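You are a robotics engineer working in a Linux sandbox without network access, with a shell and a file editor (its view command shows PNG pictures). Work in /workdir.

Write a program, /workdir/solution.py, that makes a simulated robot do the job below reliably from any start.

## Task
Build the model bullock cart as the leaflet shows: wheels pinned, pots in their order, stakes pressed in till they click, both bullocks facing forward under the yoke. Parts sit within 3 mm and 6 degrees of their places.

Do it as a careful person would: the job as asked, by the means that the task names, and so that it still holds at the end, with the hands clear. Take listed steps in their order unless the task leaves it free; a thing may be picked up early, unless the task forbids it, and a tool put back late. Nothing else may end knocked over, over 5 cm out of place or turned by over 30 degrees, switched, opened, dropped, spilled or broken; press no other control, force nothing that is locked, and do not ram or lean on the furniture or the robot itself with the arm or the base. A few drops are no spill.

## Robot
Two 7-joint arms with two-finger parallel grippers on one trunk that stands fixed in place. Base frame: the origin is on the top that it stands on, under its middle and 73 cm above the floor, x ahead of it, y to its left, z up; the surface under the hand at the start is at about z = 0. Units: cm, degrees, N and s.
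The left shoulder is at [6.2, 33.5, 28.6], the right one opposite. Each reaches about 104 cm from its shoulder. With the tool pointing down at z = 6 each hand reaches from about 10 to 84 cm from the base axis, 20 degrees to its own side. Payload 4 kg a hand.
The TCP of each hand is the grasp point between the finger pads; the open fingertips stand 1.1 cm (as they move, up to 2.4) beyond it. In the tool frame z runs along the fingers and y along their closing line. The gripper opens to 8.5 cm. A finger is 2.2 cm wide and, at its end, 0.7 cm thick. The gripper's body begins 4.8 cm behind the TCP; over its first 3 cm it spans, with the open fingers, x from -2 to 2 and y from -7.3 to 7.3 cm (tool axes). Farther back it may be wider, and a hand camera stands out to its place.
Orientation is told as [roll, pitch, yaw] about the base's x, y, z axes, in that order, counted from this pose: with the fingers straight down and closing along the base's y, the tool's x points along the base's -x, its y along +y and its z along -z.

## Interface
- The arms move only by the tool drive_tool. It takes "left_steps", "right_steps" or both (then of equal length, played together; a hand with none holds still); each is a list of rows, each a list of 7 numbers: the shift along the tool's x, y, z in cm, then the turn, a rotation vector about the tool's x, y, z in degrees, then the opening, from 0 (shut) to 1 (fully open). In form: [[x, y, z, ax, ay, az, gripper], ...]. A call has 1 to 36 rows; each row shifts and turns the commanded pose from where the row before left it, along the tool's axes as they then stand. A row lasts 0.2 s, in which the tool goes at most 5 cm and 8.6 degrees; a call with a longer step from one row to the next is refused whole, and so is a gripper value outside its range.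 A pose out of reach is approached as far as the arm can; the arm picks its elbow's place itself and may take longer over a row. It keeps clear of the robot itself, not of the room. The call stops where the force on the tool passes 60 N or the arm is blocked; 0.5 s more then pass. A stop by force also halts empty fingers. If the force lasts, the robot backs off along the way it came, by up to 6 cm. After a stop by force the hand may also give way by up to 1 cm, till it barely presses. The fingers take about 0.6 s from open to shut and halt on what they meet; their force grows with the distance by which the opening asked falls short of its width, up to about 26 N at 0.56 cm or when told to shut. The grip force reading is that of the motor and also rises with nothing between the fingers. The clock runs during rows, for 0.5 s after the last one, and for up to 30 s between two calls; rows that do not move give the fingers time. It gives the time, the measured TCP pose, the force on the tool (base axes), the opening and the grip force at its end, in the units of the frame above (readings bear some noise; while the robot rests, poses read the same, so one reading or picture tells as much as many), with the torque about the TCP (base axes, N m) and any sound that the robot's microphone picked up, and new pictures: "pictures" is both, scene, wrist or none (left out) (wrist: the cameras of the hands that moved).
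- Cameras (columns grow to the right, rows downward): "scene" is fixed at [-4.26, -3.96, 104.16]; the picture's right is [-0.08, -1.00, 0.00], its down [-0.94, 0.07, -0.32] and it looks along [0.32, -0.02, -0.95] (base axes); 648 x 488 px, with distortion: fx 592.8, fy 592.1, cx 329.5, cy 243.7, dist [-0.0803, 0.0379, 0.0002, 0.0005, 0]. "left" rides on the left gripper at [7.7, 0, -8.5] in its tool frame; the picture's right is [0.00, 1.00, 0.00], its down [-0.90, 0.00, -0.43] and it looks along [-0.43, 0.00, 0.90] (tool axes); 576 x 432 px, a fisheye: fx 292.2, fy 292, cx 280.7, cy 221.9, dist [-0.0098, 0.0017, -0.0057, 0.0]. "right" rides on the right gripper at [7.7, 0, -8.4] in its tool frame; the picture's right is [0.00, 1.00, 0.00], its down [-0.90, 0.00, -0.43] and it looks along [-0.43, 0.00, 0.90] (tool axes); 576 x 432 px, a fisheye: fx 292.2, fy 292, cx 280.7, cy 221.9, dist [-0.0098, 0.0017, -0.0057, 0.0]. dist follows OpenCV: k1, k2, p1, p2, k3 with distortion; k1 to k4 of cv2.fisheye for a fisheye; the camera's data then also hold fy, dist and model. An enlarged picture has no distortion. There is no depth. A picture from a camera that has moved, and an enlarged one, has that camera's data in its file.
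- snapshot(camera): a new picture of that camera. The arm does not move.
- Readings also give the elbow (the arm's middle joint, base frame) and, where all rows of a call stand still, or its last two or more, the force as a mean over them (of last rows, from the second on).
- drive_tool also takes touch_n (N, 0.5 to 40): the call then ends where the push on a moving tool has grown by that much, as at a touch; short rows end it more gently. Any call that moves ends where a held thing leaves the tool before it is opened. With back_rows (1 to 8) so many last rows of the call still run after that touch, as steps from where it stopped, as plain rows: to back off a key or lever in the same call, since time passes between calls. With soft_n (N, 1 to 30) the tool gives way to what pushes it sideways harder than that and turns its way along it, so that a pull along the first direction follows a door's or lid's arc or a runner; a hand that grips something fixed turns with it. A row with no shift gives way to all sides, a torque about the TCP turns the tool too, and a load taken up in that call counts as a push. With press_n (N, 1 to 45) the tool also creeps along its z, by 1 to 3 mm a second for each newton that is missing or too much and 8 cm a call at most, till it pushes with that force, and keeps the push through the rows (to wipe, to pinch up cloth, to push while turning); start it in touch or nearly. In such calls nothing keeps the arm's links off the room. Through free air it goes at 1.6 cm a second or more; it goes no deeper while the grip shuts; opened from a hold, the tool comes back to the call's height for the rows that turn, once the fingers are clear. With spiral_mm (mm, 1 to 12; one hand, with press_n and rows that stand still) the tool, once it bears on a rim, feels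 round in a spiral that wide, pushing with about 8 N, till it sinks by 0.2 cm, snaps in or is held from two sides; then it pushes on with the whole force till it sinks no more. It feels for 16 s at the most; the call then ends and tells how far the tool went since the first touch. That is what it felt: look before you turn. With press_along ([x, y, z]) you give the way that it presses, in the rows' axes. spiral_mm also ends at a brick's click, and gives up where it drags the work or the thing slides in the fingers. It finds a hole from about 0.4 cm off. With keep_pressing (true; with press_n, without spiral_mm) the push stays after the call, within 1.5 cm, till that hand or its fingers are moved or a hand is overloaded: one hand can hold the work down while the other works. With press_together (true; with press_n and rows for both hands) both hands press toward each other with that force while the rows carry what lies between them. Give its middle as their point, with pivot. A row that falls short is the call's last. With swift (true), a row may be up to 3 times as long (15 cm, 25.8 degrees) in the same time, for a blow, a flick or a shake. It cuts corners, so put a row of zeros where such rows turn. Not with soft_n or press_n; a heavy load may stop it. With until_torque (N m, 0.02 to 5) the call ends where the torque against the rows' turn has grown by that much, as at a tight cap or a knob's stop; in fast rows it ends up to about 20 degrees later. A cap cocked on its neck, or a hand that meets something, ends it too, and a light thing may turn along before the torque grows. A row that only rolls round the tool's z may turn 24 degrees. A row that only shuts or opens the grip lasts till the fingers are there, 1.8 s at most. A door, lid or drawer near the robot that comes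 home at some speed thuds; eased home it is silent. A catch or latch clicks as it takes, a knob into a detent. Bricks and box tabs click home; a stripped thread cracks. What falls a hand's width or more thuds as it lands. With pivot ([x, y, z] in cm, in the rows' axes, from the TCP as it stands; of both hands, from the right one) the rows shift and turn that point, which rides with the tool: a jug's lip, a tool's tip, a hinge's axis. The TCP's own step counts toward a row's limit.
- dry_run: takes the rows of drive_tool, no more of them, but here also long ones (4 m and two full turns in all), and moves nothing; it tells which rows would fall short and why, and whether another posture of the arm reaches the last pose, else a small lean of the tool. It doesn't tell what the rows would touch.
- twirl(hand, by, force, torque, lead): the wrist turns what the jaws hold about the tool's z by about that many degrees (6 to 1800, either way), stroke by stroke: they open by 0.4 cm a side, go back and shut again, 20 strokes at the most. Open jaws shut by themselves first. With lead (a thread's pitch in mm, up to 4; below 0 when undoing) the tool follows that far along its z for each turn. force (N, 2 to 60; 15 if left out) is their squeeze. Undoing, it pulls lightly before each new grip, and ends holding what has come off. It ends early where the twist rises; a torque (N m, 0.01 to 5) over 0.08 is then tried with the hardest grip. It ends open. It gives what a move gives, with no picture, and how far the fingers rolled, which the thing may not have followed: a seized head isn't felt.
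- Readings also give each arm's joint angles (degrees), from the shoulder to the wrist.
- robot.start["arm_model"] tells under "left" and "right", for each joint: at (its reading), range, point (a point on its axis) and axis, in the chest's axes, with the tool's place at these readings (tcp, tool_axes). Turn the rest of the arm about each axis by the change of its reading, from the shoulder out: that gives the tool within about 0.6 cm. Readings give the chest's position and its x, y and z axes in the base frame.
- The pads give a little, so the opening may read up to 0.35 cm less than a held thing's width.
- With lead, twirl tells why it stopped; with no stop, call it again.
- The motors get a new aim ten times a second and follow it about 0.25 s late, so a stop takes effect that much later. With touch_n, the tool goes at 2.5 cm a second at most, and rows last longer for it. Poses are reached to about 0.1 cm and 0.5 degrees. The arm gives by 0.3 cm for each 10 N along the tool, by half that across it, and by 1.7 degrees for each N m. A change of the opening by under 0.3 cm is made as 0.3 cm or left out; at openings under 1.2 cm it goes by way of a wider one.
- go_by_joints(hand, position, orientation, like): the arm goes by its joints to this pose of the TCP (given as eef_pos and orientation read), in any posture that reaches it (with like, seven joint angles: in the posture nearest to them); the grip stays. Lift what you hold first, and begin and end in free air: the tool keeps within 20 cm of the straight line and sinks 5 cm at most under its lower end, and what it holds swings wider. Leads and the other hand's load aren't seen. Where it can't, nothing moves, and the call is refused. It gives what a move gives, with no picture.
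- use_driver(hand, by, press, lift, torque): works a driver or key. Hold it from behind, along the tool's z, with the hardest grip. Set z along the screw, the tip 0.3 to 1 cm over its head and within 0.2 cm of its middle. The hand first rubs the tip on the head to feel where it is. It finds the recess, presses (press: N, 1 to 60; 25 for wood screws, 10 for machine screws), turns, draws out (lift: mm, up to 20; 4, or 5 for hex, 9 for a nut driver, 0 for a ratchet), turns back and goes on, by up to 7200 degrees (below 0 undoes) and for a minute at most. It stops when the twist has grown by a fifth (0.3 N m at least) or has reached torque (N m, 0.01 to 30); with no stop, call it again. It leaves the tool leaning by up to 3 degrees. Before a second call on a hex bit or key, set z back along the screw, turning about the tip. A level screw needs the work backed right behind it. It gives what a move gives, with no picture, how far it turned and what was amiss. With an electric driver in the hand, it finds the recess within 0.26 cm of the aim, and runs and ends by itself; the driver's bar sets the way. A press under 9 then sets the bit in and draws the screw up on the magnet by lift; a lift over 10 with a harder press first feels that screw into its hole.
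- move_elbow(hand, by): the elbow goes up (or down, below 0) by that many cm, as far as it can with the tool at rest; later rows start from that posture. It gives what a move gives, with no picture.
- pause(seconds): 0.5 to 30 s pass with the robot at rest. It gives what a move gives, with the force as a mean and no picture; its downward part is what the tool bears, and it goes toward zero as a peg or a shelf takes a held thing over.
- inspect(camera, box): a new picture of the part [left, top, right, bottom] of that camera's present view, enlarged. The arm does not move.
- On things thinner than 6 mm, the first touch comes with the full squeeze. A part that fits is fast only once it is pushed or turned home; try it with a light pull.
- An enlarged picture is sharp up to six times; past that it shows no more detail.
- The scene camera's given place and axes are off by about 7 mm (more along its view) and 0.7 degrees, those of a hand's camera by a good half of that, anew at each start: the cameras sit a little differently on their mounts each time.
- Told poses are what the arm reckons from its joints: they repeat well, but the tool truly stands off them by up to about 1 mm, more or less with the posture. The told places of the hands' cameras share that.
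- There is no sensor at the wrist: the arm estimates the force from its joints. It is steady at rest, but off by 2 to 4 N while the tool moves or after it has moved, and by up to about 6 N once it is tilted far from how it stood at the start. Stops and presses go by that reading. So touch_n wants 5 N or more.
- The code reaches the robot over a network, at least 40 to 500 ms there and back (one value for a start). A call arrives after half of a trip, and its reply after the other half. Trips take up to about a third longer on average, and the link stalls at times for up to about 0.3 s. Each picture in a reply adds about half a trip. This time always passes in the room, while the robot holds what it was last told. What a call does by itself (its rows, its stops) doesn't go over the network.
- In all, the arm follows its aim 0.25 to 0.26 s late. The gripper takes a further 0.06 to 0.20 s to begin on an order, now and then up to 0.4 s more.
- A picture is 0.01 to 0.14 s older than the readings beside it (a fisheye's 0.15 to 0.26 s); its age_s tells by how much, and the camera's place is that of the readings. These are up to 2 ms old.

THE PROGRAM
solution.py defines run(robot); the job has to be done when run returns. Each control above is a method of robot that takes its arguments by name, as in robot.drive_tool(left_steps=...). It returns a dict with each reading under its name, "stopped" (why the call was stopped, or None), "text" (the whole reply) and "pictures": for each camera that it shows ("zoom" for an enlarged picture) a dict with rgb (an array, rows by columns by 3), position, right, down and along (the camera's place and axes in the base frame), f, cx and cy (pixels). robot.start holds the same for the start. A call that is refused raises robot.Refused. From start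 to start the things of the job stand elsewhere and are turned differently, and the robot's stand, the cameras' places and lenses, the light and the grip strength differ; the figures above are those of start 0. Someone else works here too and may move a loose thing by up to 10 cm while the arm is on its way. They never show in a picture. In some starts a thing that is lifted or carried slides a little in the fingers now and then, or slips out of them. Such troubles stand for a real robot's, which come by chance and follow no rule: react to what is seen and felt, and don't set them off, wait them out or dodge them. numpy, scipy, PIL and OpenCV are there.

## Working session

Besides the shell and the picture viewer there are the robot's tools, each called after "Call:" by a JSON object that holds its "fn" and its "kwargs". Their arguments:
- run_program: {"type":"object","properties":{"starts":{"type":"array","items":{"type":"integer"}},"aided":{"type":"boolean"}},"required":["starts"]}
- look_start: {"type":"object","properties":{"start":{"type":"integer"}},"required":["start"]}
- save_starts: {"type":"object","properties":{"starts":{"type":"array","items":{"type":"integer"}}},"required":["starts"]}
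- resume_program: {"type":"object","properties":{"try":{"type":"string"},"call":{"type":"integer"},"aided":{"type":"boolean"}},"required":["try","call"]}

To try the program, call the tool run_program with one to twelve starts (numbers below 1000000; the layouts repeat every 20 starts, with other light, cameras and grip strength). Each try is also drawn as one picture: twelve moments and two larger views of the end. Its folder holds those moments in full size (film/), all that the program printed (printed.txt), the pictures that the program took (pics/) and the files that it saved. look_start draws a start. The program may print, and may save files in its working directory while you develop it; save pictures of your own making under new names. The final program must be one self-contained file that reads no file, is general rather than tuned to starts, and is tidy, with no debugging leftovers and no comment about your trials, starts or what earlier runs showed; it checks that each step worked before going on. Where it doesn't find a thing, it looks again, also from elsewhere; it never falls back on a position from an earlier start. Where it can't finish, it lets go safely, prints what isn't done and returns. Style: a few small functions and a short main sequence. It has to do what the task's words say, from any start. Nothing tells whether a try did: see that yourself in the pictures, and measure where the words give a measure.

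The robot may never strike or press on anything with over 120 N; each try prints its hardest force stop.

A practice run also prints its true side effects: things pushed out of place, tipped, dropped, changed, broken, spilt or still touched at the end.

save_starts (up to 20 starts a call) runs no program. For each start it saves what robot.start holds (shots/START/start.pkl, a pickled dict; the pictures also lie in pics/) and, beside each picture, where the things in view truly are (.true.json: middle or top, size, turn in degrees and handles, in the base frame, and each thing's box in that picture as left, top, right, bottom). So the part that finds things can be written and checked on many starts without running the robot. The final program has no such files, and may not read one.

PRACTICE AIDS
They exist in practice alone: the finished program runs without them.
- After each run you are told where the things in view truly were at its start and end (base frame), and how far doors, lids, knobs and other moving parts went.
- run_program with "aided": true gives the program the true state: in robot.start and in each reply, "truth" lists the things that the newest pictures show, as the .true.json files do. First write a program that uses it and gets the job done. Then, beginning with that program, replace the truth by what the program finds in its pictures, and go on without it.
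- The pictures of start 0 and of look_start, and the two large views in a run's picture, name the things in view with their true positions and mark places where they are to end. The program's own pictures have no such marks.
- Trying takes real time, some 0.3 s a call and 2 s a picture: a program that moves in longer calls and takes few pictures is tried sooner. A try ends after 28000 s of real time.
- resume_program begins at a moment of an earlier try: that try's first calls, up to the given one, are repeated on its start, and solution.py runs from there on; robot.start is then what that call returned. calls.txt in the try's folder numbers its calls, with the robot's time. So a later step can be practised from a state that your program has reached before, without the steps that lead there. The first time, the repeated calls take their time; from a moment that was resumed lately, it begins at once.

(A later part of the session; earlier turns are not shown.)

```bash
cd /workdir; cat src/h_plan.py src/i_site.py
```

```text
# ---------------------------------------------------------------- planning

ROOM = [column(5, 0, top).at(shift(x, y)) for x, y, top in ((6.2, 33.5, 35), (6.2, -33.5, 35), (0, 0, 100))]
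ROOM += box((-20, 120), (-99, 99), (-5, 0)).blocks
PLAY, RELEASE = 1.3, 0.8                                # how much wider than a thing the jaws open to take and to leave it
NOTHING = np.zeros((0, 3))


@dataclass(eq=False)
class Grip:
    """A way to hold a thing."""
    pose: np.ndarray                                    # of the tool, in the thing's frame
    width: float
    price: float = 0.0
    slant: bool = False                                 # whether the hand comes in along its fingers, not from above

    def backed(self, tool, gap):
        return tool @ shift(z=-gap) if self.slant else shift(z=gap) @ tool

    def turned(self, twin):
        return replace(self, pose=twin @ self.pose)


@dataclass
class Way:
    """A hand and a grip for a task, with the price of using them."""
    price: float = np.inf
    hand: Hand = None
    grip: Grip = None


def cheapest(ways):
    return min(ways, key=lambda way: way.price, default=Way())


@lru_cache(None)
def hand_points(width):
    """Points all over the hand at this opening, and the room that each of them wants."""
    blocks = hand_blocks(np.eye(4), width)
    points = [block.corners for block in blocks]
    for block in blocks:
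        for a, b in itertools.combinations(block.corners, 2):
            points.append(np.linspace(a, b, int(np.linalg.norm(b - a) / 0.3) + 2))
    points = np.vstack(points)
    behind = fingertip_z(width) - points[:, 2]
    cell = np.select([behind < 4, behind < 11], [0.45, 1.0], 2.5)[:, None]
    keep = np.unique(np.c_[np.floor(points / cell), cell], axis=0, return_index=True)[1]
    return points[keep], 0.08 + 0.06 * behind[keep]


def hand_clearance(tool, width, blocks):
    points, wants = hand_points(round(width, 1))
    return clearance(placed(tool, points), wants, blocks)


def strain(hand, tool):
    """A rough price of a tool pose: for its tilt, its reach, a camera facing the shoulder, and mishaps nearby."""
    outward = hand.arm.reach(tool)
    reach = np.linalg.norm(outward)
    twist = angle_between(tool[:3, 0] * [1, 1, 0], outward * [1, 1, 0])
    excess = np.array([(29 - reach) / 3, (reach - 55) / 20, ((hand.border - tool[1, 3]) * hand.sign - 14) / 9]).clip(0)
    mishaps = sum(alike(tool, pose, 6) for pose in hand.mishaps)
    return (angle_between(tool[:3, 2], -Z) / 35) ** 2 + (twist / 170) ** 4 + excess @ excess + mishaps


def stance(hand, tools, stations, blocks):
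    """The price and the index of the best of these tool poses, or (inf, None).

    stations(tool) lists where the hand must be free: (pose, opening, points that its camera should see from there).
    The arm must reach the first and the last."""
    best = (np.inf, None)
    for price, k in sorted((strain(hand, tool), k) for k, tool in enumerate(tools)):
        if price >= min(best[0], 9):
            break
        stops, spare = stations(tools[k]), 1.0
        for pose, width, _ in stops:
            spare = min(spare, hand_clearance(pose, width, blocks)) if spare > 0 else spare
        if spare > 0:
            price += 3 * max(0.2 - spare, 0) + 2.5 * sum(hidden(watched, (pose @ hand.mount)[:3, 3], blocks).mean()
                                                         for pose, _, watched in stops if len(watched))
            if price < best[0] and all(hand.arm.posture(stops[end][0]) is not None for end in (0, -1)):
                best = (price, k)
    return best


@lru_cache
def grips(kind, rescue=False):
    """The grips that suit a kind of thing, cheapest first."""
    found = []
    leans = range(-180, 180, 15) if rescue else range(-60, 61, 15)
    for (rank, (place, width)), side, lean, bite, aside in itertools.product(
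            enumerate(kind.rescues if rescue else kind.pinches), (0,) if kind.round else (0, 180), leans,
            (1.0, 0.7, 0.45), (0, -0.65, 0.65)):
        pose = place @ turn(Z, side) @ turn(Y, lean) @ shift(aside, 0, bite - fingertip_z(width))
        price = 0.6 * (1 - bite + abs(aside)) + (0.5 * rank if rescue else 0.7 * rank + (lean / 60) ** 2)
        repeats = kind.round and lean and abs(pose[2, 1]) > 0.99
        if not repeats and hand_clearance(pose, width + RELEASE, kind.shape.blocks) > 0:
            found.append(Grip(pose, width, price, rescue))
    return sorted(found, key=lambda grip: grip.price)


def taking(hand, thing, grip, blocks, twins=None):
    """The best way to take a thing with this grip or one of its twins."""
    coat, twins = thing.coat[::3, :3], twins or thing.kind.twins

    def stations(tool):
        return [(tool, grip.width + PLAY, NOTHING), (tool, grip.width + RELEASE, NOTHING),
                (grip.backed(tool, 2), grip.width + PLAY, NOTHING), (grip.backed(tool, 5), grip.width + PLAY, coat)]

    price, k = stance(hand, [thing.pose @ twin @ grip.pose for twin in twins], stations,
                      blocks + thing.extra.at(thing.pose).blocks)
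    return Way(price + grip.price, hand, grip.turned(twins[k or 0]))


def setting(hand, kind, home, grip, blocks):
    """The best way to bring a thing that is held with this grip to its home pose; the grip comes back as a twin."""
    start, coat = shift(*home[:3, 2] * (kind.entry + 0.5)), placed(home, kind.coat[::3, :3])
    free = coat[~inside(coat, blocks)]

    def stations(tool):
        return [(tool, grip.width, NOTHING), (tool, grip.width + RELEASE, free),
                (shift(z=3) @ tool, grip.width + RELEASE, NOTHING), ((tool + start @ tool) / 2, grip.width, NOTHING),
                (shift(z=4) @ start @ tool, grip.width, NOTHING), (start @ tool, grip.width, placed(start, free))]

    price, k = stance(hand, [home @ twin @ grip.pose for twin in kind.twins], stations, blocks)
    return Way(price, hand, grip.turned(kind.twins[k or 0]))


def direct_way(hands, thing, home, blocks):
    """The cheapest way to bring a thing home in one grip."""
    best = Way()
    for grip, hand in itertools.product(grips(thing.kind), hands):
        if grip.price + 0.3 < best.price:
            way = taking(hand, thing, grip, blocks)
            if way.price < best.price:
                way.price += setting(hand, thing.kind, home, grip, blocks).price
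                best = cheapest([best, way])
    return best


def apart(held, grip):
    """Whether one hand can come in with the grip while the other holds the thing, and that one then draw back."""
    return 40 < angle_between(held.pose[:3, 2], grip.pose[:3, 2]) < 140 and all(
        hand_clearance(mover.pose @ shift(z=-gap), mover.width + play, hand_blocks(other.pose, other.width)) > 0.05
        for mover, other, play in ((grip, held, PLAY), (held, grip, RELEASE)) for gap in (0, 2.5))


def meetings(giver, held, grip):
    """Poses of a thing at which the hand that holds it and the one that takes it slant down from their own sides."""
    down, across = (unit(held.pose[:3, 2] + sign * grip.pose[:3, 2]) for sign in (1, -1))
    axes = np.array([giver.sign * X, -giver.sign * Y, -Z]).T @ np.array([np.cross(across, down), across, down])
    return [shift(x, 0, z) @ turn(Z, heading) @ frame(axes=axes)
            for z in (17, 22, 28) for x in (26, 32) for heading in (0, -20, 20)]


def handover(giver, taker, kind, held, home, blocks):
    """How the other hand can take a held thing over and bring it home: its way, and the thing's pose meanwhile."""
    best, place = Way(), None
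    for grip in grips(kind):
        if grip.price >= best.price - 4:
            break
        twins = [twin for twin in kind.twins[::1 + 2 * kind.round] if apart(held, grip.turned(twin))]
        price = setting(taker, kind, home, grip, blocks).price if twins else np.inf
        options = [(strain(giver, pose @ held.pose) + strain(taker, pose @ twin @ grip.pose) + pose[2, 3] / 30, pose, twin)
                   for twin in twins if price < np.inf for pose in meetings(giver, held, grip.turned(twin))]
        for _, pose, twin in sorted(options, key=lambda option: option[0])[:12]:
            tool = pose @ held.pose
            way = taking(taker, Thing(kind, pose), replace(grip, slant=True), blocks + hand_blocks(tool, held.width), [twin])
            way.price += price + stance(giver, [tool], lambda at: [(at @ shift(z=-gap), held.width + RELEASE, NOTHING)
                                                                   for gap in (0, 5)], blocks)[0]
            if way.price < best.price:
                best, place = way, pose
    return best, place


def rescue_way(hands, thing, home, blocks):
    """The cheapest way to lift a thing so that the other hand can take it over and bring it home. Failing that,
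    and at a high price, a way to lift it at all. In a tight spot the fingers may brush past what stands there."""
    kind, tried = thing.kind, []
    for near in (blocks, [block.slimmed(0.25) for block in blocks]):
        ways = [taking(hand, thing, grip, near) for grip in grips(kind, True) + grips(kind) for hand in hands]
        if cheapest(ways).price < 5:
            break
    for way in sorted((way for way in ways if way.price < np.inf), key=lambda way: way.price):
        if not any(other.hand is way.hand and alike(other.grip.pose, way.grip.pose, 0.7) for other in tried):
            tried.append(way)
            if handover(way.hand, hands[way.hand is hands[0]], kind, way.grip, home, blocks)[1] is not None:
                return way
    return cheapest(replace(way, price=way.price + 6) for way in tried)


def route(hand, goal, blocks, floor):
    """Poses from over the hand to over the goal: the joints turn evenly, and all stays clear and above the floor."""
    posture = hand.arm.posture(goal)
    if posture is None:
        raise NoWay(f"the {hand.side} hand cannot reach {goal[:3, 3].round(1)}")
    distance = np.linalg.norm(goal[:3, 3] - hand.pose[:3, 3])
    shares = np.linspace(0, 1, int(max(np.abs(posture - hand.angles).max() / 7, distance / 2.4)) + 2)
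    path = [hand.arm.forward(hand.angles + (posture - hand.angles) * share)[0] for share in shares]
    first, last = step_between(path[0], hand.pose), step_between(path[-1], goal)
    path = [nudged(pose, first + (last - first) * share) for pose, share in zip(path, shares)]
    points = np.vstack([hand_points(round(width, 1))[0] for width in (hand.width, hand.span if hand.load else hand.opening)]
                       + [placed(hand.load.pose, hand.load.kind.shape.points[::5]) if hand.load else NOTHING])

    def lift_for(cloud):
        for room, lift in itertools.product((1.2, 0.1), max(floor - cloud[:, 2].min(), 0) + np.arange(0, 26, 1.0)):
            if clearance(cloud + lift * Z, room, blocks) > 0:
                return lift
        raise NoWay(f"the {hand.side} hand has no free way to {goal[:3, 3].round(1)}")

    lifts = [lift_for(placed(pose, points)) for pose in path]
    return [shift(z=lift) @ pose for lift, pose in zip(maximum_filter(lifts, 5), path)]


# ---------------------------------------------------------------- the work place

def downward(x, y, z, heading=0.0):
    return shift(x, y, z) @ turn(Z, heading) @ FINGERS_DOWN


class Site:
    """The two hands, and what is known of the things around them."""

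    def __init__(self, robot):
        readings = dict(robot.start)
        self.hands = [Hand(robot, side, readings) for side in ("left", "right")]
        self.busy = None                                # the hand that is out over the work
        self.cart = self.leaflet = None
        self.fixed, self.loose, self.built = list(ROOM), [], []
        self.unsure, self.lost_at = False, self.middle  # whether something has just gone wrong, and where

    @property
    def middle(self):
        return placed(self.cart.pose, (8.5, 0, 0)) if self.cart else np.array([30.0, 0, 0])

    def blocks(self, *but):
        things = [thing for thing in (self.cart, self.leaflet, *self.loose) if thing and thing not in but]
        return self.fixed + [block for thing in things for block in thing.blocks]

    def other(self, hand):
        return self.hands[hand is self.hands[0]]

    def home(self, seat):
        return self.cart.pose @ seat.pose

    def gap(self, seat, thing):
        """How far a thing stands out of this seat; infinite if it is not in it."""
        x, y, z = (inverse(self.home(seat)) @ thing.pose)[:3, 3]
        return z if thing.kind is seat.kind and np.hypot(x, y) < 0.6 and -0.5 < z < seat.kind.entry + 0.5 else np.inf

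    def model(self, seats):
        """The cart with the parts of these seats on it."""
        parts = (seat.kind.shape.plain(0.5 if seat.kind is STAKE else 0.2).at(seat.pose) for seat in seats)
        return replace(self.cart, extra=together(parts))

    def record(self, seats):
        self.built, self.cart = seats, self.model(seats)

    def hover(self, hand, goal):
        """Takes the hand to a safe height over the goal, with the other hand out of the way."""
        if self.busy not in (None, hand):
            self.park(self.busy)
        self.busy, hand.goal = hand, goal
        path = route(hand, goal, self.blocks() + self.other(hand).blocks, 4 if hand.load else 10.5)
        hand.move(path[0])
        hand.raise_elbow()
        hand.move(*path[1:])

    def go(self, hand, goal):
        self.hover(hand, goal)
        hand.move(goal)

    def park(self, hand):
        self.hover(hand, downward(29, hand.border + 38 * hand.sign, 45, 180))
        self.busy = None

    def pick(self, hands, tools, stations):
        """The hand that can best take one of these tool poses, and that pose."""
        options = [(*stance(hand, tools, stations, self.blocks()), hand) for hand in hands]
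        _, k, hand = min(options, key=lambda option: option[0] + 0.7 * (option[2] is not self.busy))
        if k is None:
            raise NoWay(f"no hand has room at {tools[0][:3, 3].round(1)}")
        return hand, tools[k]

    def view_from(self, hands, tools, watched=NOTHING):
        """A picture from the best of these tool poses, in a list that is empty if no hand can get there."""
        try:
            hand, tool = self.pick(hands, tools, lambda at: [(at, FULL_WIDTH, watched)])
            hand.opening = hand.opening if hand.load else FULL_WIDTH
            self.go(hand, tool)
        except NoWay:
            return []
        return [hand.look()]

    def views_of(self, point, headings=(0, 120, 240), hands=None):
        """Pictures of a place from several sides."""
        return [view for heading in headings for view in self.view_from(hands or self.hands, [
            shift(*point) @ turn(Z, heading + aside) @ turn(Y, lean) @ downward(-3, 0, distance)
            for distance in (16, 23) for aside in (0, -30, 30) for lean in (0, -20, 20)], np.array([point]))]

    def first_look(self):
        """Finds the cart and the leaflet from high above, and each camera's colour cast from the bare wood."""
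        carts, leaflets = [], []
        for x, spread in ((38, 26), (30, 18), (42, 34), (46, 18)):
            for hand in self.hands:
                hand.move(shift(z=max(34 - hand.pose[2, 3], 0)) @ hand.pose)
                hand.swing(shift(x, spread * hand.sign - 8, 35) @ turn(Y, 14) @ FINGERS_DOWN)
                view = hand.look()
                hand.tint = view.tint = np.median(view.rgb[30:230, 130:450], axis=(0, 1))
                carts += Survey([view]).find(CART.rests()[0], 1, [], SURE)
                leaflets += Survey([view]).find(LEAFLET.rests()[0], 1, [], SURE)
            if carts and leaflets:
                self.cart, self.leaflet = carts[0], leaflets[0]
                self.hands[0].border = self.hands[1].border = self.middle[1]
                return
        raise Trouble("the cart and its leaflet are not both in sight")

    def calibrate(self, hand):
        """Finds how the camera sits on the hand, from the finger pads and three views of the cart."""
        x, y = self.cart.pose[:2, 3]
        views = [view for dx, dy, heading in ((-5, 0, 180), (0, 5, 90), (3, 0, 0))
                 for view in self.view_from([hand], [downward(x + dx, y + dy, z, heading) for z in (20, 26)])]
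        sights = [(view, CART.shape, hiders_for(view, [])) for view in views] + [(views[0], gripper_shape(hand.width), [])]

        def relate(x):
            mount, cart = nudged(hand.mount, x[:6]), nudged(self.cart.pose, x[6:12])
            tools = [nudged(view.tool, error) for view, error in zip(views, x[12:].reshape(-1, 6))]
            return [(tool @ mount, cart) for tool in tools] + [(mount, np.eye(4))]

        leeway, guess = [0.4] * 6 + [1, 1, 0.01, 0.1, 0.1, 3] + [0.045] * 6 * len(views), self.cart.pose
        for widest in (1.2, 2.0, 0.8, 1.6, 3.0):
            hand.mount = MOUNT
            for count, reach in ((len(views), widest), (len(views), 0.6), (len(sights), 0.25)):
                x, agreement = align(sights[:count], relate, leeway, reach)
                hand.mount, self.cart.pose = nudged(hand.mount, x[:6]), nudged(self.cart.pose, x[6:12])
            if agreement > 0.75 and np.abs(x[12:]).max() < 0.15:
                return [View(view.picture, view.tool, hand.mount, view.width, view.tint) for view in views]
            if agreement < 0.5:
                self.cart.pose = guess
        raise Trouble(f"the {hand.side} camera could not be calibrated")

    def take_stock(self, views):
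        """Finds the loose parts, their racks, and the trays on either side of the cart."""
        x, y, _ = self.middle
        for hand, (dx, dy) in itertools.product(self.hands[::-1], ((-5, 22), (3, 30), (-5, 38))):
            views += self.view_from([hand], [downward(x + dx, y + hand.sign * dy, 24, h) for h in range(0, 360, 45)])
        survey = Survey(views)
        self.leaflet, = survey.find(LEAFLET.rests()[0], 1, [], SURE) or [self.leaflet]
        for kind, count in KIT.items():
            self.loose += survey.find(kind.rests()[0], count, self.blocks())
        racks = [thing.extra.at(thing.pose).corners() for thing in self.loose if thing.extra.blocks]
        self.fixed += [Block(np.vstack([near for near in racks if np.abs(near.mean(0) - rack.mean(0)).max() < 5
                                        and abs(near.max(0)[2] - rack.max(0)[2]) < 0.2])) for rack in racks]
        for side in SIDES:
            points = [placed(thing.pose, thing.shape.corners()) for thing in self.loose if (thing.pose[1, 3] - y) * side > 0]
            if len(points) > 4:
                middle, size, heading = cv2.minAreaRect(np.float32(np.vstack(points)[:, :2]))
                guess = Thing(TRAY, shift(*middle) @ turn(Z, heading + 90 * (size[0] < size[1])))
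                tray = fit(views, guess, self.blocks())[1]
                bound = box((-20, 120), (-5, 5), (0, 100)).at(shift(y=tray.pose[1, 3] + 29 * side))
                self.fixed += tray.blocks + bound.blocks

    def read_leaflet(self):
        """The order of the pots, from rear to front."""
        for y, heading in ((-7, 0), (-7, 40), (7, 0), (0, -40)):
            for view in self.views_of(placed(self.leaflet.pose @ LEAFLET_SLOPE, (5, y, 0.2)), [heading]):
                if order := read_pot_order(view, self.leaflet):
                    return order
        raise Trouble("the order of the pots cannot be read from the leaflet")

    def check_cart(self, views, hiders=()):
        """Fits the cart to these views anew. Returns whether it was seen about where it stood."""
        x, y = self.cart.pose[:2, 3]
        heading = np.degrees(np.arctan2(self.cart.pose[1, 0], self.cart.pose[0, 0]))
        level = replace(self.cart, pose=shift(x, y) @ turn(Z, heading))
        mark, cart = fit(views, level, self.blocks(self.cart) + list(hiders), ON_TABLE, 0.3)
        self.cart = cart if mark > 0.23 else self.cart
        return mark > 0.23

    def find_cart(self, hands):
        """Looks at the cart from all sides, and searches for it if it has been moved. Returns the views."""
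        views = []
        for x in (0, 15):
            views += self.views_of(placed(self.cart.pose, (x, 0, DECK_Z)), hands=hands)
        if not self.check_cart(views):
            self.cart, = Survey(views).find(replace(self.cart, pose=np.eye(4)), 1, []) or [self.cart]
            if not self.check_cart(views):
                raise Trouble("the cart is not in sight")
        return views

    def review(self, *next_seats):
        """Looks the model over: strikes from the record each part that is not seen in its place, and notes as loose
        what stands in such a seat or in the next one, however deep."""
        views = self.find_cart(self.hands)

        def sight(seat, gap=0.0):
            blocks = self.blocks(self.cart) + self.model([other for other in self.built if other is not seat]).blocks
            return fit(views, Thing(seat.kind, self.home(seat) @ shift(z=gap), stray=True), blocks, SEATED, 0.3)

        vacant = [seat for seat in self.built if sight(seat)[0] < STILL_THERE]
        self.record([seat for seat in self.built if seat not in vacant])
        for seat in filter(None, (*vacant, *next_seats)):
            self.loose = [thing for thing in self.loose if self.gap(seat, thing) == np.inf]
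            mark, part = max((sight(seat, gap) for gap in np.arange(0, seat.kind.entry + 0.1, 0.25)), key=lambda pair: pair[0])
            self.loose += [part] * bool(mark > FOUND)

    def seek(self, kind, near):
        """Searches for a stray part: around the place where it was last, then all over the table."""
        known = [self.leaflet, *self.loose] + [Thing(seat.kind, self.home(seat)) for seat in self.built]
        spots = [np.array([x, self.middle[1] + y]) for x in (19, 39) for y in range(-40, 41, 20)]
        for spot in [near[:2]] + sorted(spots, key=lambda spot: np.linalg.norm(spot - near[:2])):
            views = []
            for heading in (0, 60, 0):
                views = views[-3:] + self.views_of((*spot, 2), heading + np.array([0, 120, 240]))
                thing, agreeing = Survey(views, known).find_stray(kind, self.blocks()) if views else (None, 0)
                if thing is None:
                    break
                spot, before = thing.coat[:, :2].mean(0), spot
                if agreeing > 1 and np.linalg.norm(spot - before) < 5:
                    return replace(thing, stray=True)
        raise Trouble(f"a {kind.name} is nowhere to be seen")

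    def open_spots(self):
        """Points on the table or in a tray that have much room around them."""
        x, y, _ = self.middle
        spots = np.array(list(itertools.product(np.arange(12, x + 12, 2), y + np.arange(-38, 39, 2), [1.0])))
        walls = [block for block in self.blocks() if block.corners[:, 2].max() > 1]
        room = np.min([block.distance(spots) for block in walls], axis=0)
        spots[:, 2] = TRAY_Z * inside(spots * [1, 1, 0.3], self.fixed)
        return spots[room > min(0.8 * room.max(), 5.5)]
```

```bash
cd /workdir; cat dev/pins.py; python3 dev/pins.py 027_start61; python3 dev/pins.py 027_start70
```

```text
# pin state over time (truth), relative to the cart
exec(open('/workdir/dev/lib.py').read())
for run in sys.argv[1:]:
    R=replies(run); last={}
    print(run)
    C=None
    for i,(n,a,r) in enumerate(R):
        T=r.get('truth') or []
        for t in T:
            if t['name']=='cart body': C=shift(*t['centre'][:2],0)@turn(Z,t['yaw'])@shift(-8.5)
        for t in T:
            if t['name']=='brass linchpin' and C is not None:
                p=placed(inverse(C),t['centre'])
                if abs(p[0])<1 and abs(abs(p[1])-7.65)<1 and p[2]<7.5:
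                    k=int(p[1]>0); v=(t.get('tilt'),t['yaw'])
                    if last.get(k)!=v: print('  ',i,n,a.get('camera'),'pin',k,p,{q:t[q] for q in t if q not in('name','centre','box','size')})
                    last[k]=v
027_start61
   136 drive_tool None pin 0 [-0.08 -7.51  6.8 ] {'yaw': -171.0, 'tilt': 0, 'foot_top_z': [5.4, 8.2]}
   137 drive_tool None pin 0 [-0.08 -7.51  6.8 ] {'yaw': -171.0, 'tilt': 5, 'foot_top_z': [5.3, 8.2]}
   155 drive_tool None pin 0 [ 0.02 -7.52  6.8 ] {'yaw': -171.0, 'tilt': 4, 'foot_top_z': [5.3, 8.2]}
   156 drive_tool None pin 0 [ 0.02 -7.52  6.7 ] {'yaw': -171.0, 'tilt': 6, 'foot_top_z': [5.3, 8.2]}
   160 drive_tool None pin 0 [-0.08 -7.51  6.8 ] {'yaw': -171.0, 'tilt': 3, 'foot_top_z': [5.3, 8.2]}
   161 drive_tool None pin 0 [-0.08 -7.51  6.8 ] {'yaw': -171.0, 'tilt': 4, 'foot_top_z': [5.3, 8.2]}
   165 drive_tool None pin 0 [ 0.02 -7.52  6.8 ] {'yaw': -171.0, 'tilt': 3, 'foot_top_z': [5.3, 8.2]}
   166 drive_tool None pin 0 [ 0.02 -7.52  6.7 ] {'yaw': -171.0, 'tilt': 7, 'foot_top_z': [5.3, 8.2]}
   171 drive_tool None pin 0 [-0.08 -7.51  6.8 ] {'yaw': -171.0, 'tilt': 3, 'foot_top_z': [5.3, 8.2]}
   172 drive_tool None pin 0 [-0.08 -7.51  6.8 ] {'yaw': -171.0, 'tilt': 4, 'foot_top_z': [5.3, 8.2]}
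   178 drive_tool None pin 0 [-0.08 -7.51  6.8 ] {'yaw': -171.0, 'tilt': 1, 'foot_top_z': [5.3, 8.2]}
   179 drive_tool None pin 0 [-0.08 -7.51  6.8 ] {'yaw': -171.0, 'tilt': 4, 'foot_top_z': [5.3, 8.2]}
   201 drive_tool None pin 1 [0.07 7.68 6.8 ] {'yaw': 23.0, 'tilt': 0, 'foot_top_z': [5.4, 8.2]}
   202 drive_tool None pin 1 [0.07 7.68 6.8 ] {'yaw': 23.0, 'tilt': 6, 'foot_top_z': [5.3, 8.2]}
   217 drive_tool None pin 1 [0.07 7.68 6.8 ] {'yaw': 23.0, 'tilt': 3, 'foot_top_z': [5.3, 8.2]}
   218 drive_tool None pin 1 [0.07 7.68 6.7 ] {'yaw': 23.0, 'tilt': 7, 'foot_top_z': [5.3, 8.2]}
   229 drive_tool None pin 1 [0.07 7.68 6.8 ] {'yaw': 23.0, 'tilt': 1, 'foot_top_z': [5.3, 8.2]}
   230 drive_tool None pin 1 [0.07 7.68 6.8 ] {'yaw': 23.0, 'tilt': 5, 'foot_top_z': [5.3, 8.2]}
   233 drive_tool None pin 1 [0.07 7.68 6.8 ] {'yaw': 23.0, 'tilt': 1, 'foot_top_z': [5.3, 8.2]}
   234 drive_tool None pin 1 [0.07 7.68 6.8 ] {'yaw': 23.0, 'tilt': 5, 'foot_top_z': [5.3, 8.2]}
   245 drive_tool None pin 1 [0.07 7.68 6.8 ] {'yaw': 23.0, 'tilt': 4, 'foot_top_z': [5.3, 8.2]}
   246 drive_tool None pin 1 [0.07 7.68 6.8 ] {'yaw': 23.0, 'tilt': 5, 'foot_top_z': [5.3, 8.2]}
   252 drive_tool None pin 1 [0.07 7.68 6.8 ] {'yaw': 23.0, 'tilt': 1, 'foot_top_z': [5.3, 8.2]}
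   253 drive_tool None pin 1 [0.07 7.68 6.8 ] {'yaw': 23.0, 'tilt': 5, 'foot_top_z': [5.3, 8.2]}
   257 drive_tool None pin 1 [0.07 7.68 6.8 ] {'yaw': 23.0, 'tilt': 3, 'foot_top_z': [5.3, 8.2]}
   258 drive_tool None pin 1 [0.07 7.68 6.7 ] {'yaw': 23.0, 'tilt': 6, 'foot_top_z': [5.3, 8.2]}
   266 drive_tool None pin 1 [0.07 7.68 6.8 ] {'yaw': 23.0, 'tilt': 3, 'foot_top_z': [5.3, 8.2]}
   267 drive_tool None pin 1 [0.07 7.68 6.8 ] {'yaw': 23.0, 'tilt': 5, 'foot_top_z': [5.3, 8.2]}
   271 drive_tool None pin 1 [0.07 7.68 6.8 ] {'yaw': 23.0, 'tilt': 3, 'foot_top_z': [5.3, 8.2]}
   272 drive_tool None pin 1 [0.07 7.68 6.8 ] {'yaw': 23.0, 'tilt': 6, 'foot_top_z': [5.3, 8.2]}
   281 drive_tool None pin 1 [0.07 7.68 6.8 ] {'yaw': 23.0, 'tilt': 3, 'foot_top_z': [5.3, 8.2]}
   282 drive_tool None pin 1 [0.07 7.68 6.7 ] {'yaw': 23.0, 'tilt': 7, 'foot_top_z': [5.3, 8.2]}
   287 drive_tool None pin 1 [0.07 7.68 6.8 ] {'yaw': 23.0, 'tilt': 3, 'foot_top_z': [5.3, 8.2]}
   288 drive_tool None pin 1 [0.07 7.68 6.8 ] {'yaw': 22.0, 'tilt': 5, 'foot_top_z': [5.3, 8.2]}
   298 drive_tool None pin 1 [0.07 7.68 6.8 ] {'yaw': 22.0, 'tilt': 3, 'foot_top_z': [5.3, 8.2]}
   299 drive_tool None pin 1 [0.07 7.68 6.8 ] {'yaw': 22.0, 'tilt': 4, 'foot_top_z': [5.3, 8.2]}
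   308 drive_tool None pin 1 [0.07 7.68 6.8 ] {'yaw': 22.0, 'tilt': 3, 'foot_top_z': [5.3, 8.2]}
   309 drive_tool None pin 1 [0.07 7.68 6.8 ] {'yaw': 22.0, 'tilt': 5, 'foot_top_z': [5.3, 8.2]}
   313 drive_tool None pin 1 [0.07 7.68 6.8 ] {'yaw': 22.0, 'tilt': 4, 'foot_top_z': [5.3, 8.2]}
027_start70
   138 drive_tool None pin 0 [-0.04 -7.6   6.8 ] {'yaw': 73.0, 'tilt': 0, 'foot_top_z': [5.4, 8.2]}
   139 drive_tool None pin 0 [-0.04 -7.6   6.8 ] {'yaw': 73.0, 'tilt': 6, 'foot_top_z': [5.3, 8.2]}
   150 drive_tool None pin 0 [-0.04 -7.6   6.8 ] {'yaw': 73.0, 'tilt': 3, 'foot_top_z': [5.3, 8.2]}
   151 drive_tool None pin 0 [-0.04 -7.6   6.8 ] {'yaw': 73.0, 'tilt': 6, 'foot_top_z': [5.3, 8.2]}
   156 drive_tool None pin 0 [-0.04 -7.6   6.8 ] {'yaw': 73.0, 'tilt': 4, 'foot_top_z': [5.3, 8.2]}
   157 drive_tool None pin 0 [-0.04 -7.6   6.8 ] {'yaw': 73.0, 'tilt': 6, 'foot_top_z': [5.3, 8.2]}
   162 drive_tool None pin 0 [-0.04 -7.6   6.8 ] {'yaw': 73.0, 'tilt': 3, 'foot_top_z': [5.3, 8.2]}
   163 drive_tool None pin 0 [-0.04 -7.6   6.7 ] {'yaw': 73.0, 'tilt': 6, 'foot_top_z': [5.3, 8.2]}
   168 drive_tool None pin 0 [-0.04 -7.6   6.8 ] {'yaw': 73.0, 'tilt': 4, 'foot_top_z': [5.3, 8.2]}
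   177 drive_tool None pin 0 [-0.04 -7.6   6.8 ] {'yaw': 73.0, 'tilt': 5, 'foot_top_z': [5.3, 8.2]}
   183 drive_tool None pin 0 [-0.04 -7.6   6.8 ] {'yaw': 73.0, 'tilt': 4, 'foot_top_z': [5.3, 8.2]}
   184 drive_tool None pin 0 [-0.04 -7.6   6.8 ] {'yaw': 73.0, 'tilt': 5, 'foot_top_z': [5.3, 8.2]}
   194 drive_tool None pin 0 [-0.04 -7.6   6.8 ] {'yaw': 73.0, 'tilt': 4, 'foot_top_z': [5.3, 8.2]}
   195 drive_tool None pin 0 [-0.04 -7.6   6.8 ] {'yaw': 73.0, 'tilt': 6, 'foot_top_z': [5.3, 8.2]}
   199 drive_tool None pin 0 [-0.04 -7.6   6.8 ] {'yaw': 73.0, 'tilt': 3, 'foot_top_z': [5.3, 8.2]}
   200 drive_tool None pin 0 [-0.04 -7.6   6.7 ] {'yaw': 73.0, 'tilt': 8, 'foot_top_z': [5.3, 8.2]}
   205 drive_tool None pin 0 [-0.04 -7.6   6.8 ] {'yaw': 74.0, 'tilt': 0, 'foot_top_z': [5.4, 8.2]}
   206 drive_tool None pin 0 [-0.04 -7.6   6.8 ] {'yaw': 74.0, 'tilt': 5, 'foot_top_z': [5.3, 8.2]}
   213 drive_tool None pin 0 [-0.04 -7.6   6.8 ] {'yaw': 73.0, 'tilt': 4, 'foot_top_z': [5.3, 8.2]}
   214 drive_tool None pin 0 [-0.04 -7.6   6.8 ] {'yaw': 74.0, 'tilt': 5, 'foot_top_z': [5.3, 8.2]}
   218 drive_tool None pin 0 [-0.04 -7.6   6.8 ] {'yaw': 73.0, 'tilt': 4, 'foot_top_z': [5.3, 8.2]}
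   219 drive_tool None pin 0 [-0.04 -7.6   6.8 ] {'yaw': 73.0, 'tilt': 5, 'foot_top_z': [5.3, 8.2]}
   226 drive_tool None pin 0 [-0.04 -7.6   6.8 ] {'yaw': 74.0, 'tilt': 4, 'foot_top_z': [5.3, 8.2]}
   227 drive_tool None pin 0 [-0.04 -7.6   6.8 ] {'yaw': 74.0, 'tilt': 6, 'foot_top_z': [5.3, 8.2]}
   234 drive_tool None pin 0 [-0.04 -7.6   6.8 ] {'yaw': 74.0, 'tilt': 1, 'foot_top_z': [5.3, 8.2]}
   235 drive_tool None pin 0 [-0.04 -7.6   6.8 ] {'yaw': 74.0, 'tilt': 4, 'foot_top_z': [5.3, 8.2]}
   261 drive_tool None pin 1 [-0.07  7.71  6.8 ] {'yaw': 27.0, 'tilt': 0, 'foot_top_z': [5.3, 8.2]}
   262 drive_tool None pin 1 [-0.07  7.71  6.8 ] {'yaw': 27.0, 'tilt': 4, 'foot_top_z': [5.3, 8.2]}
```

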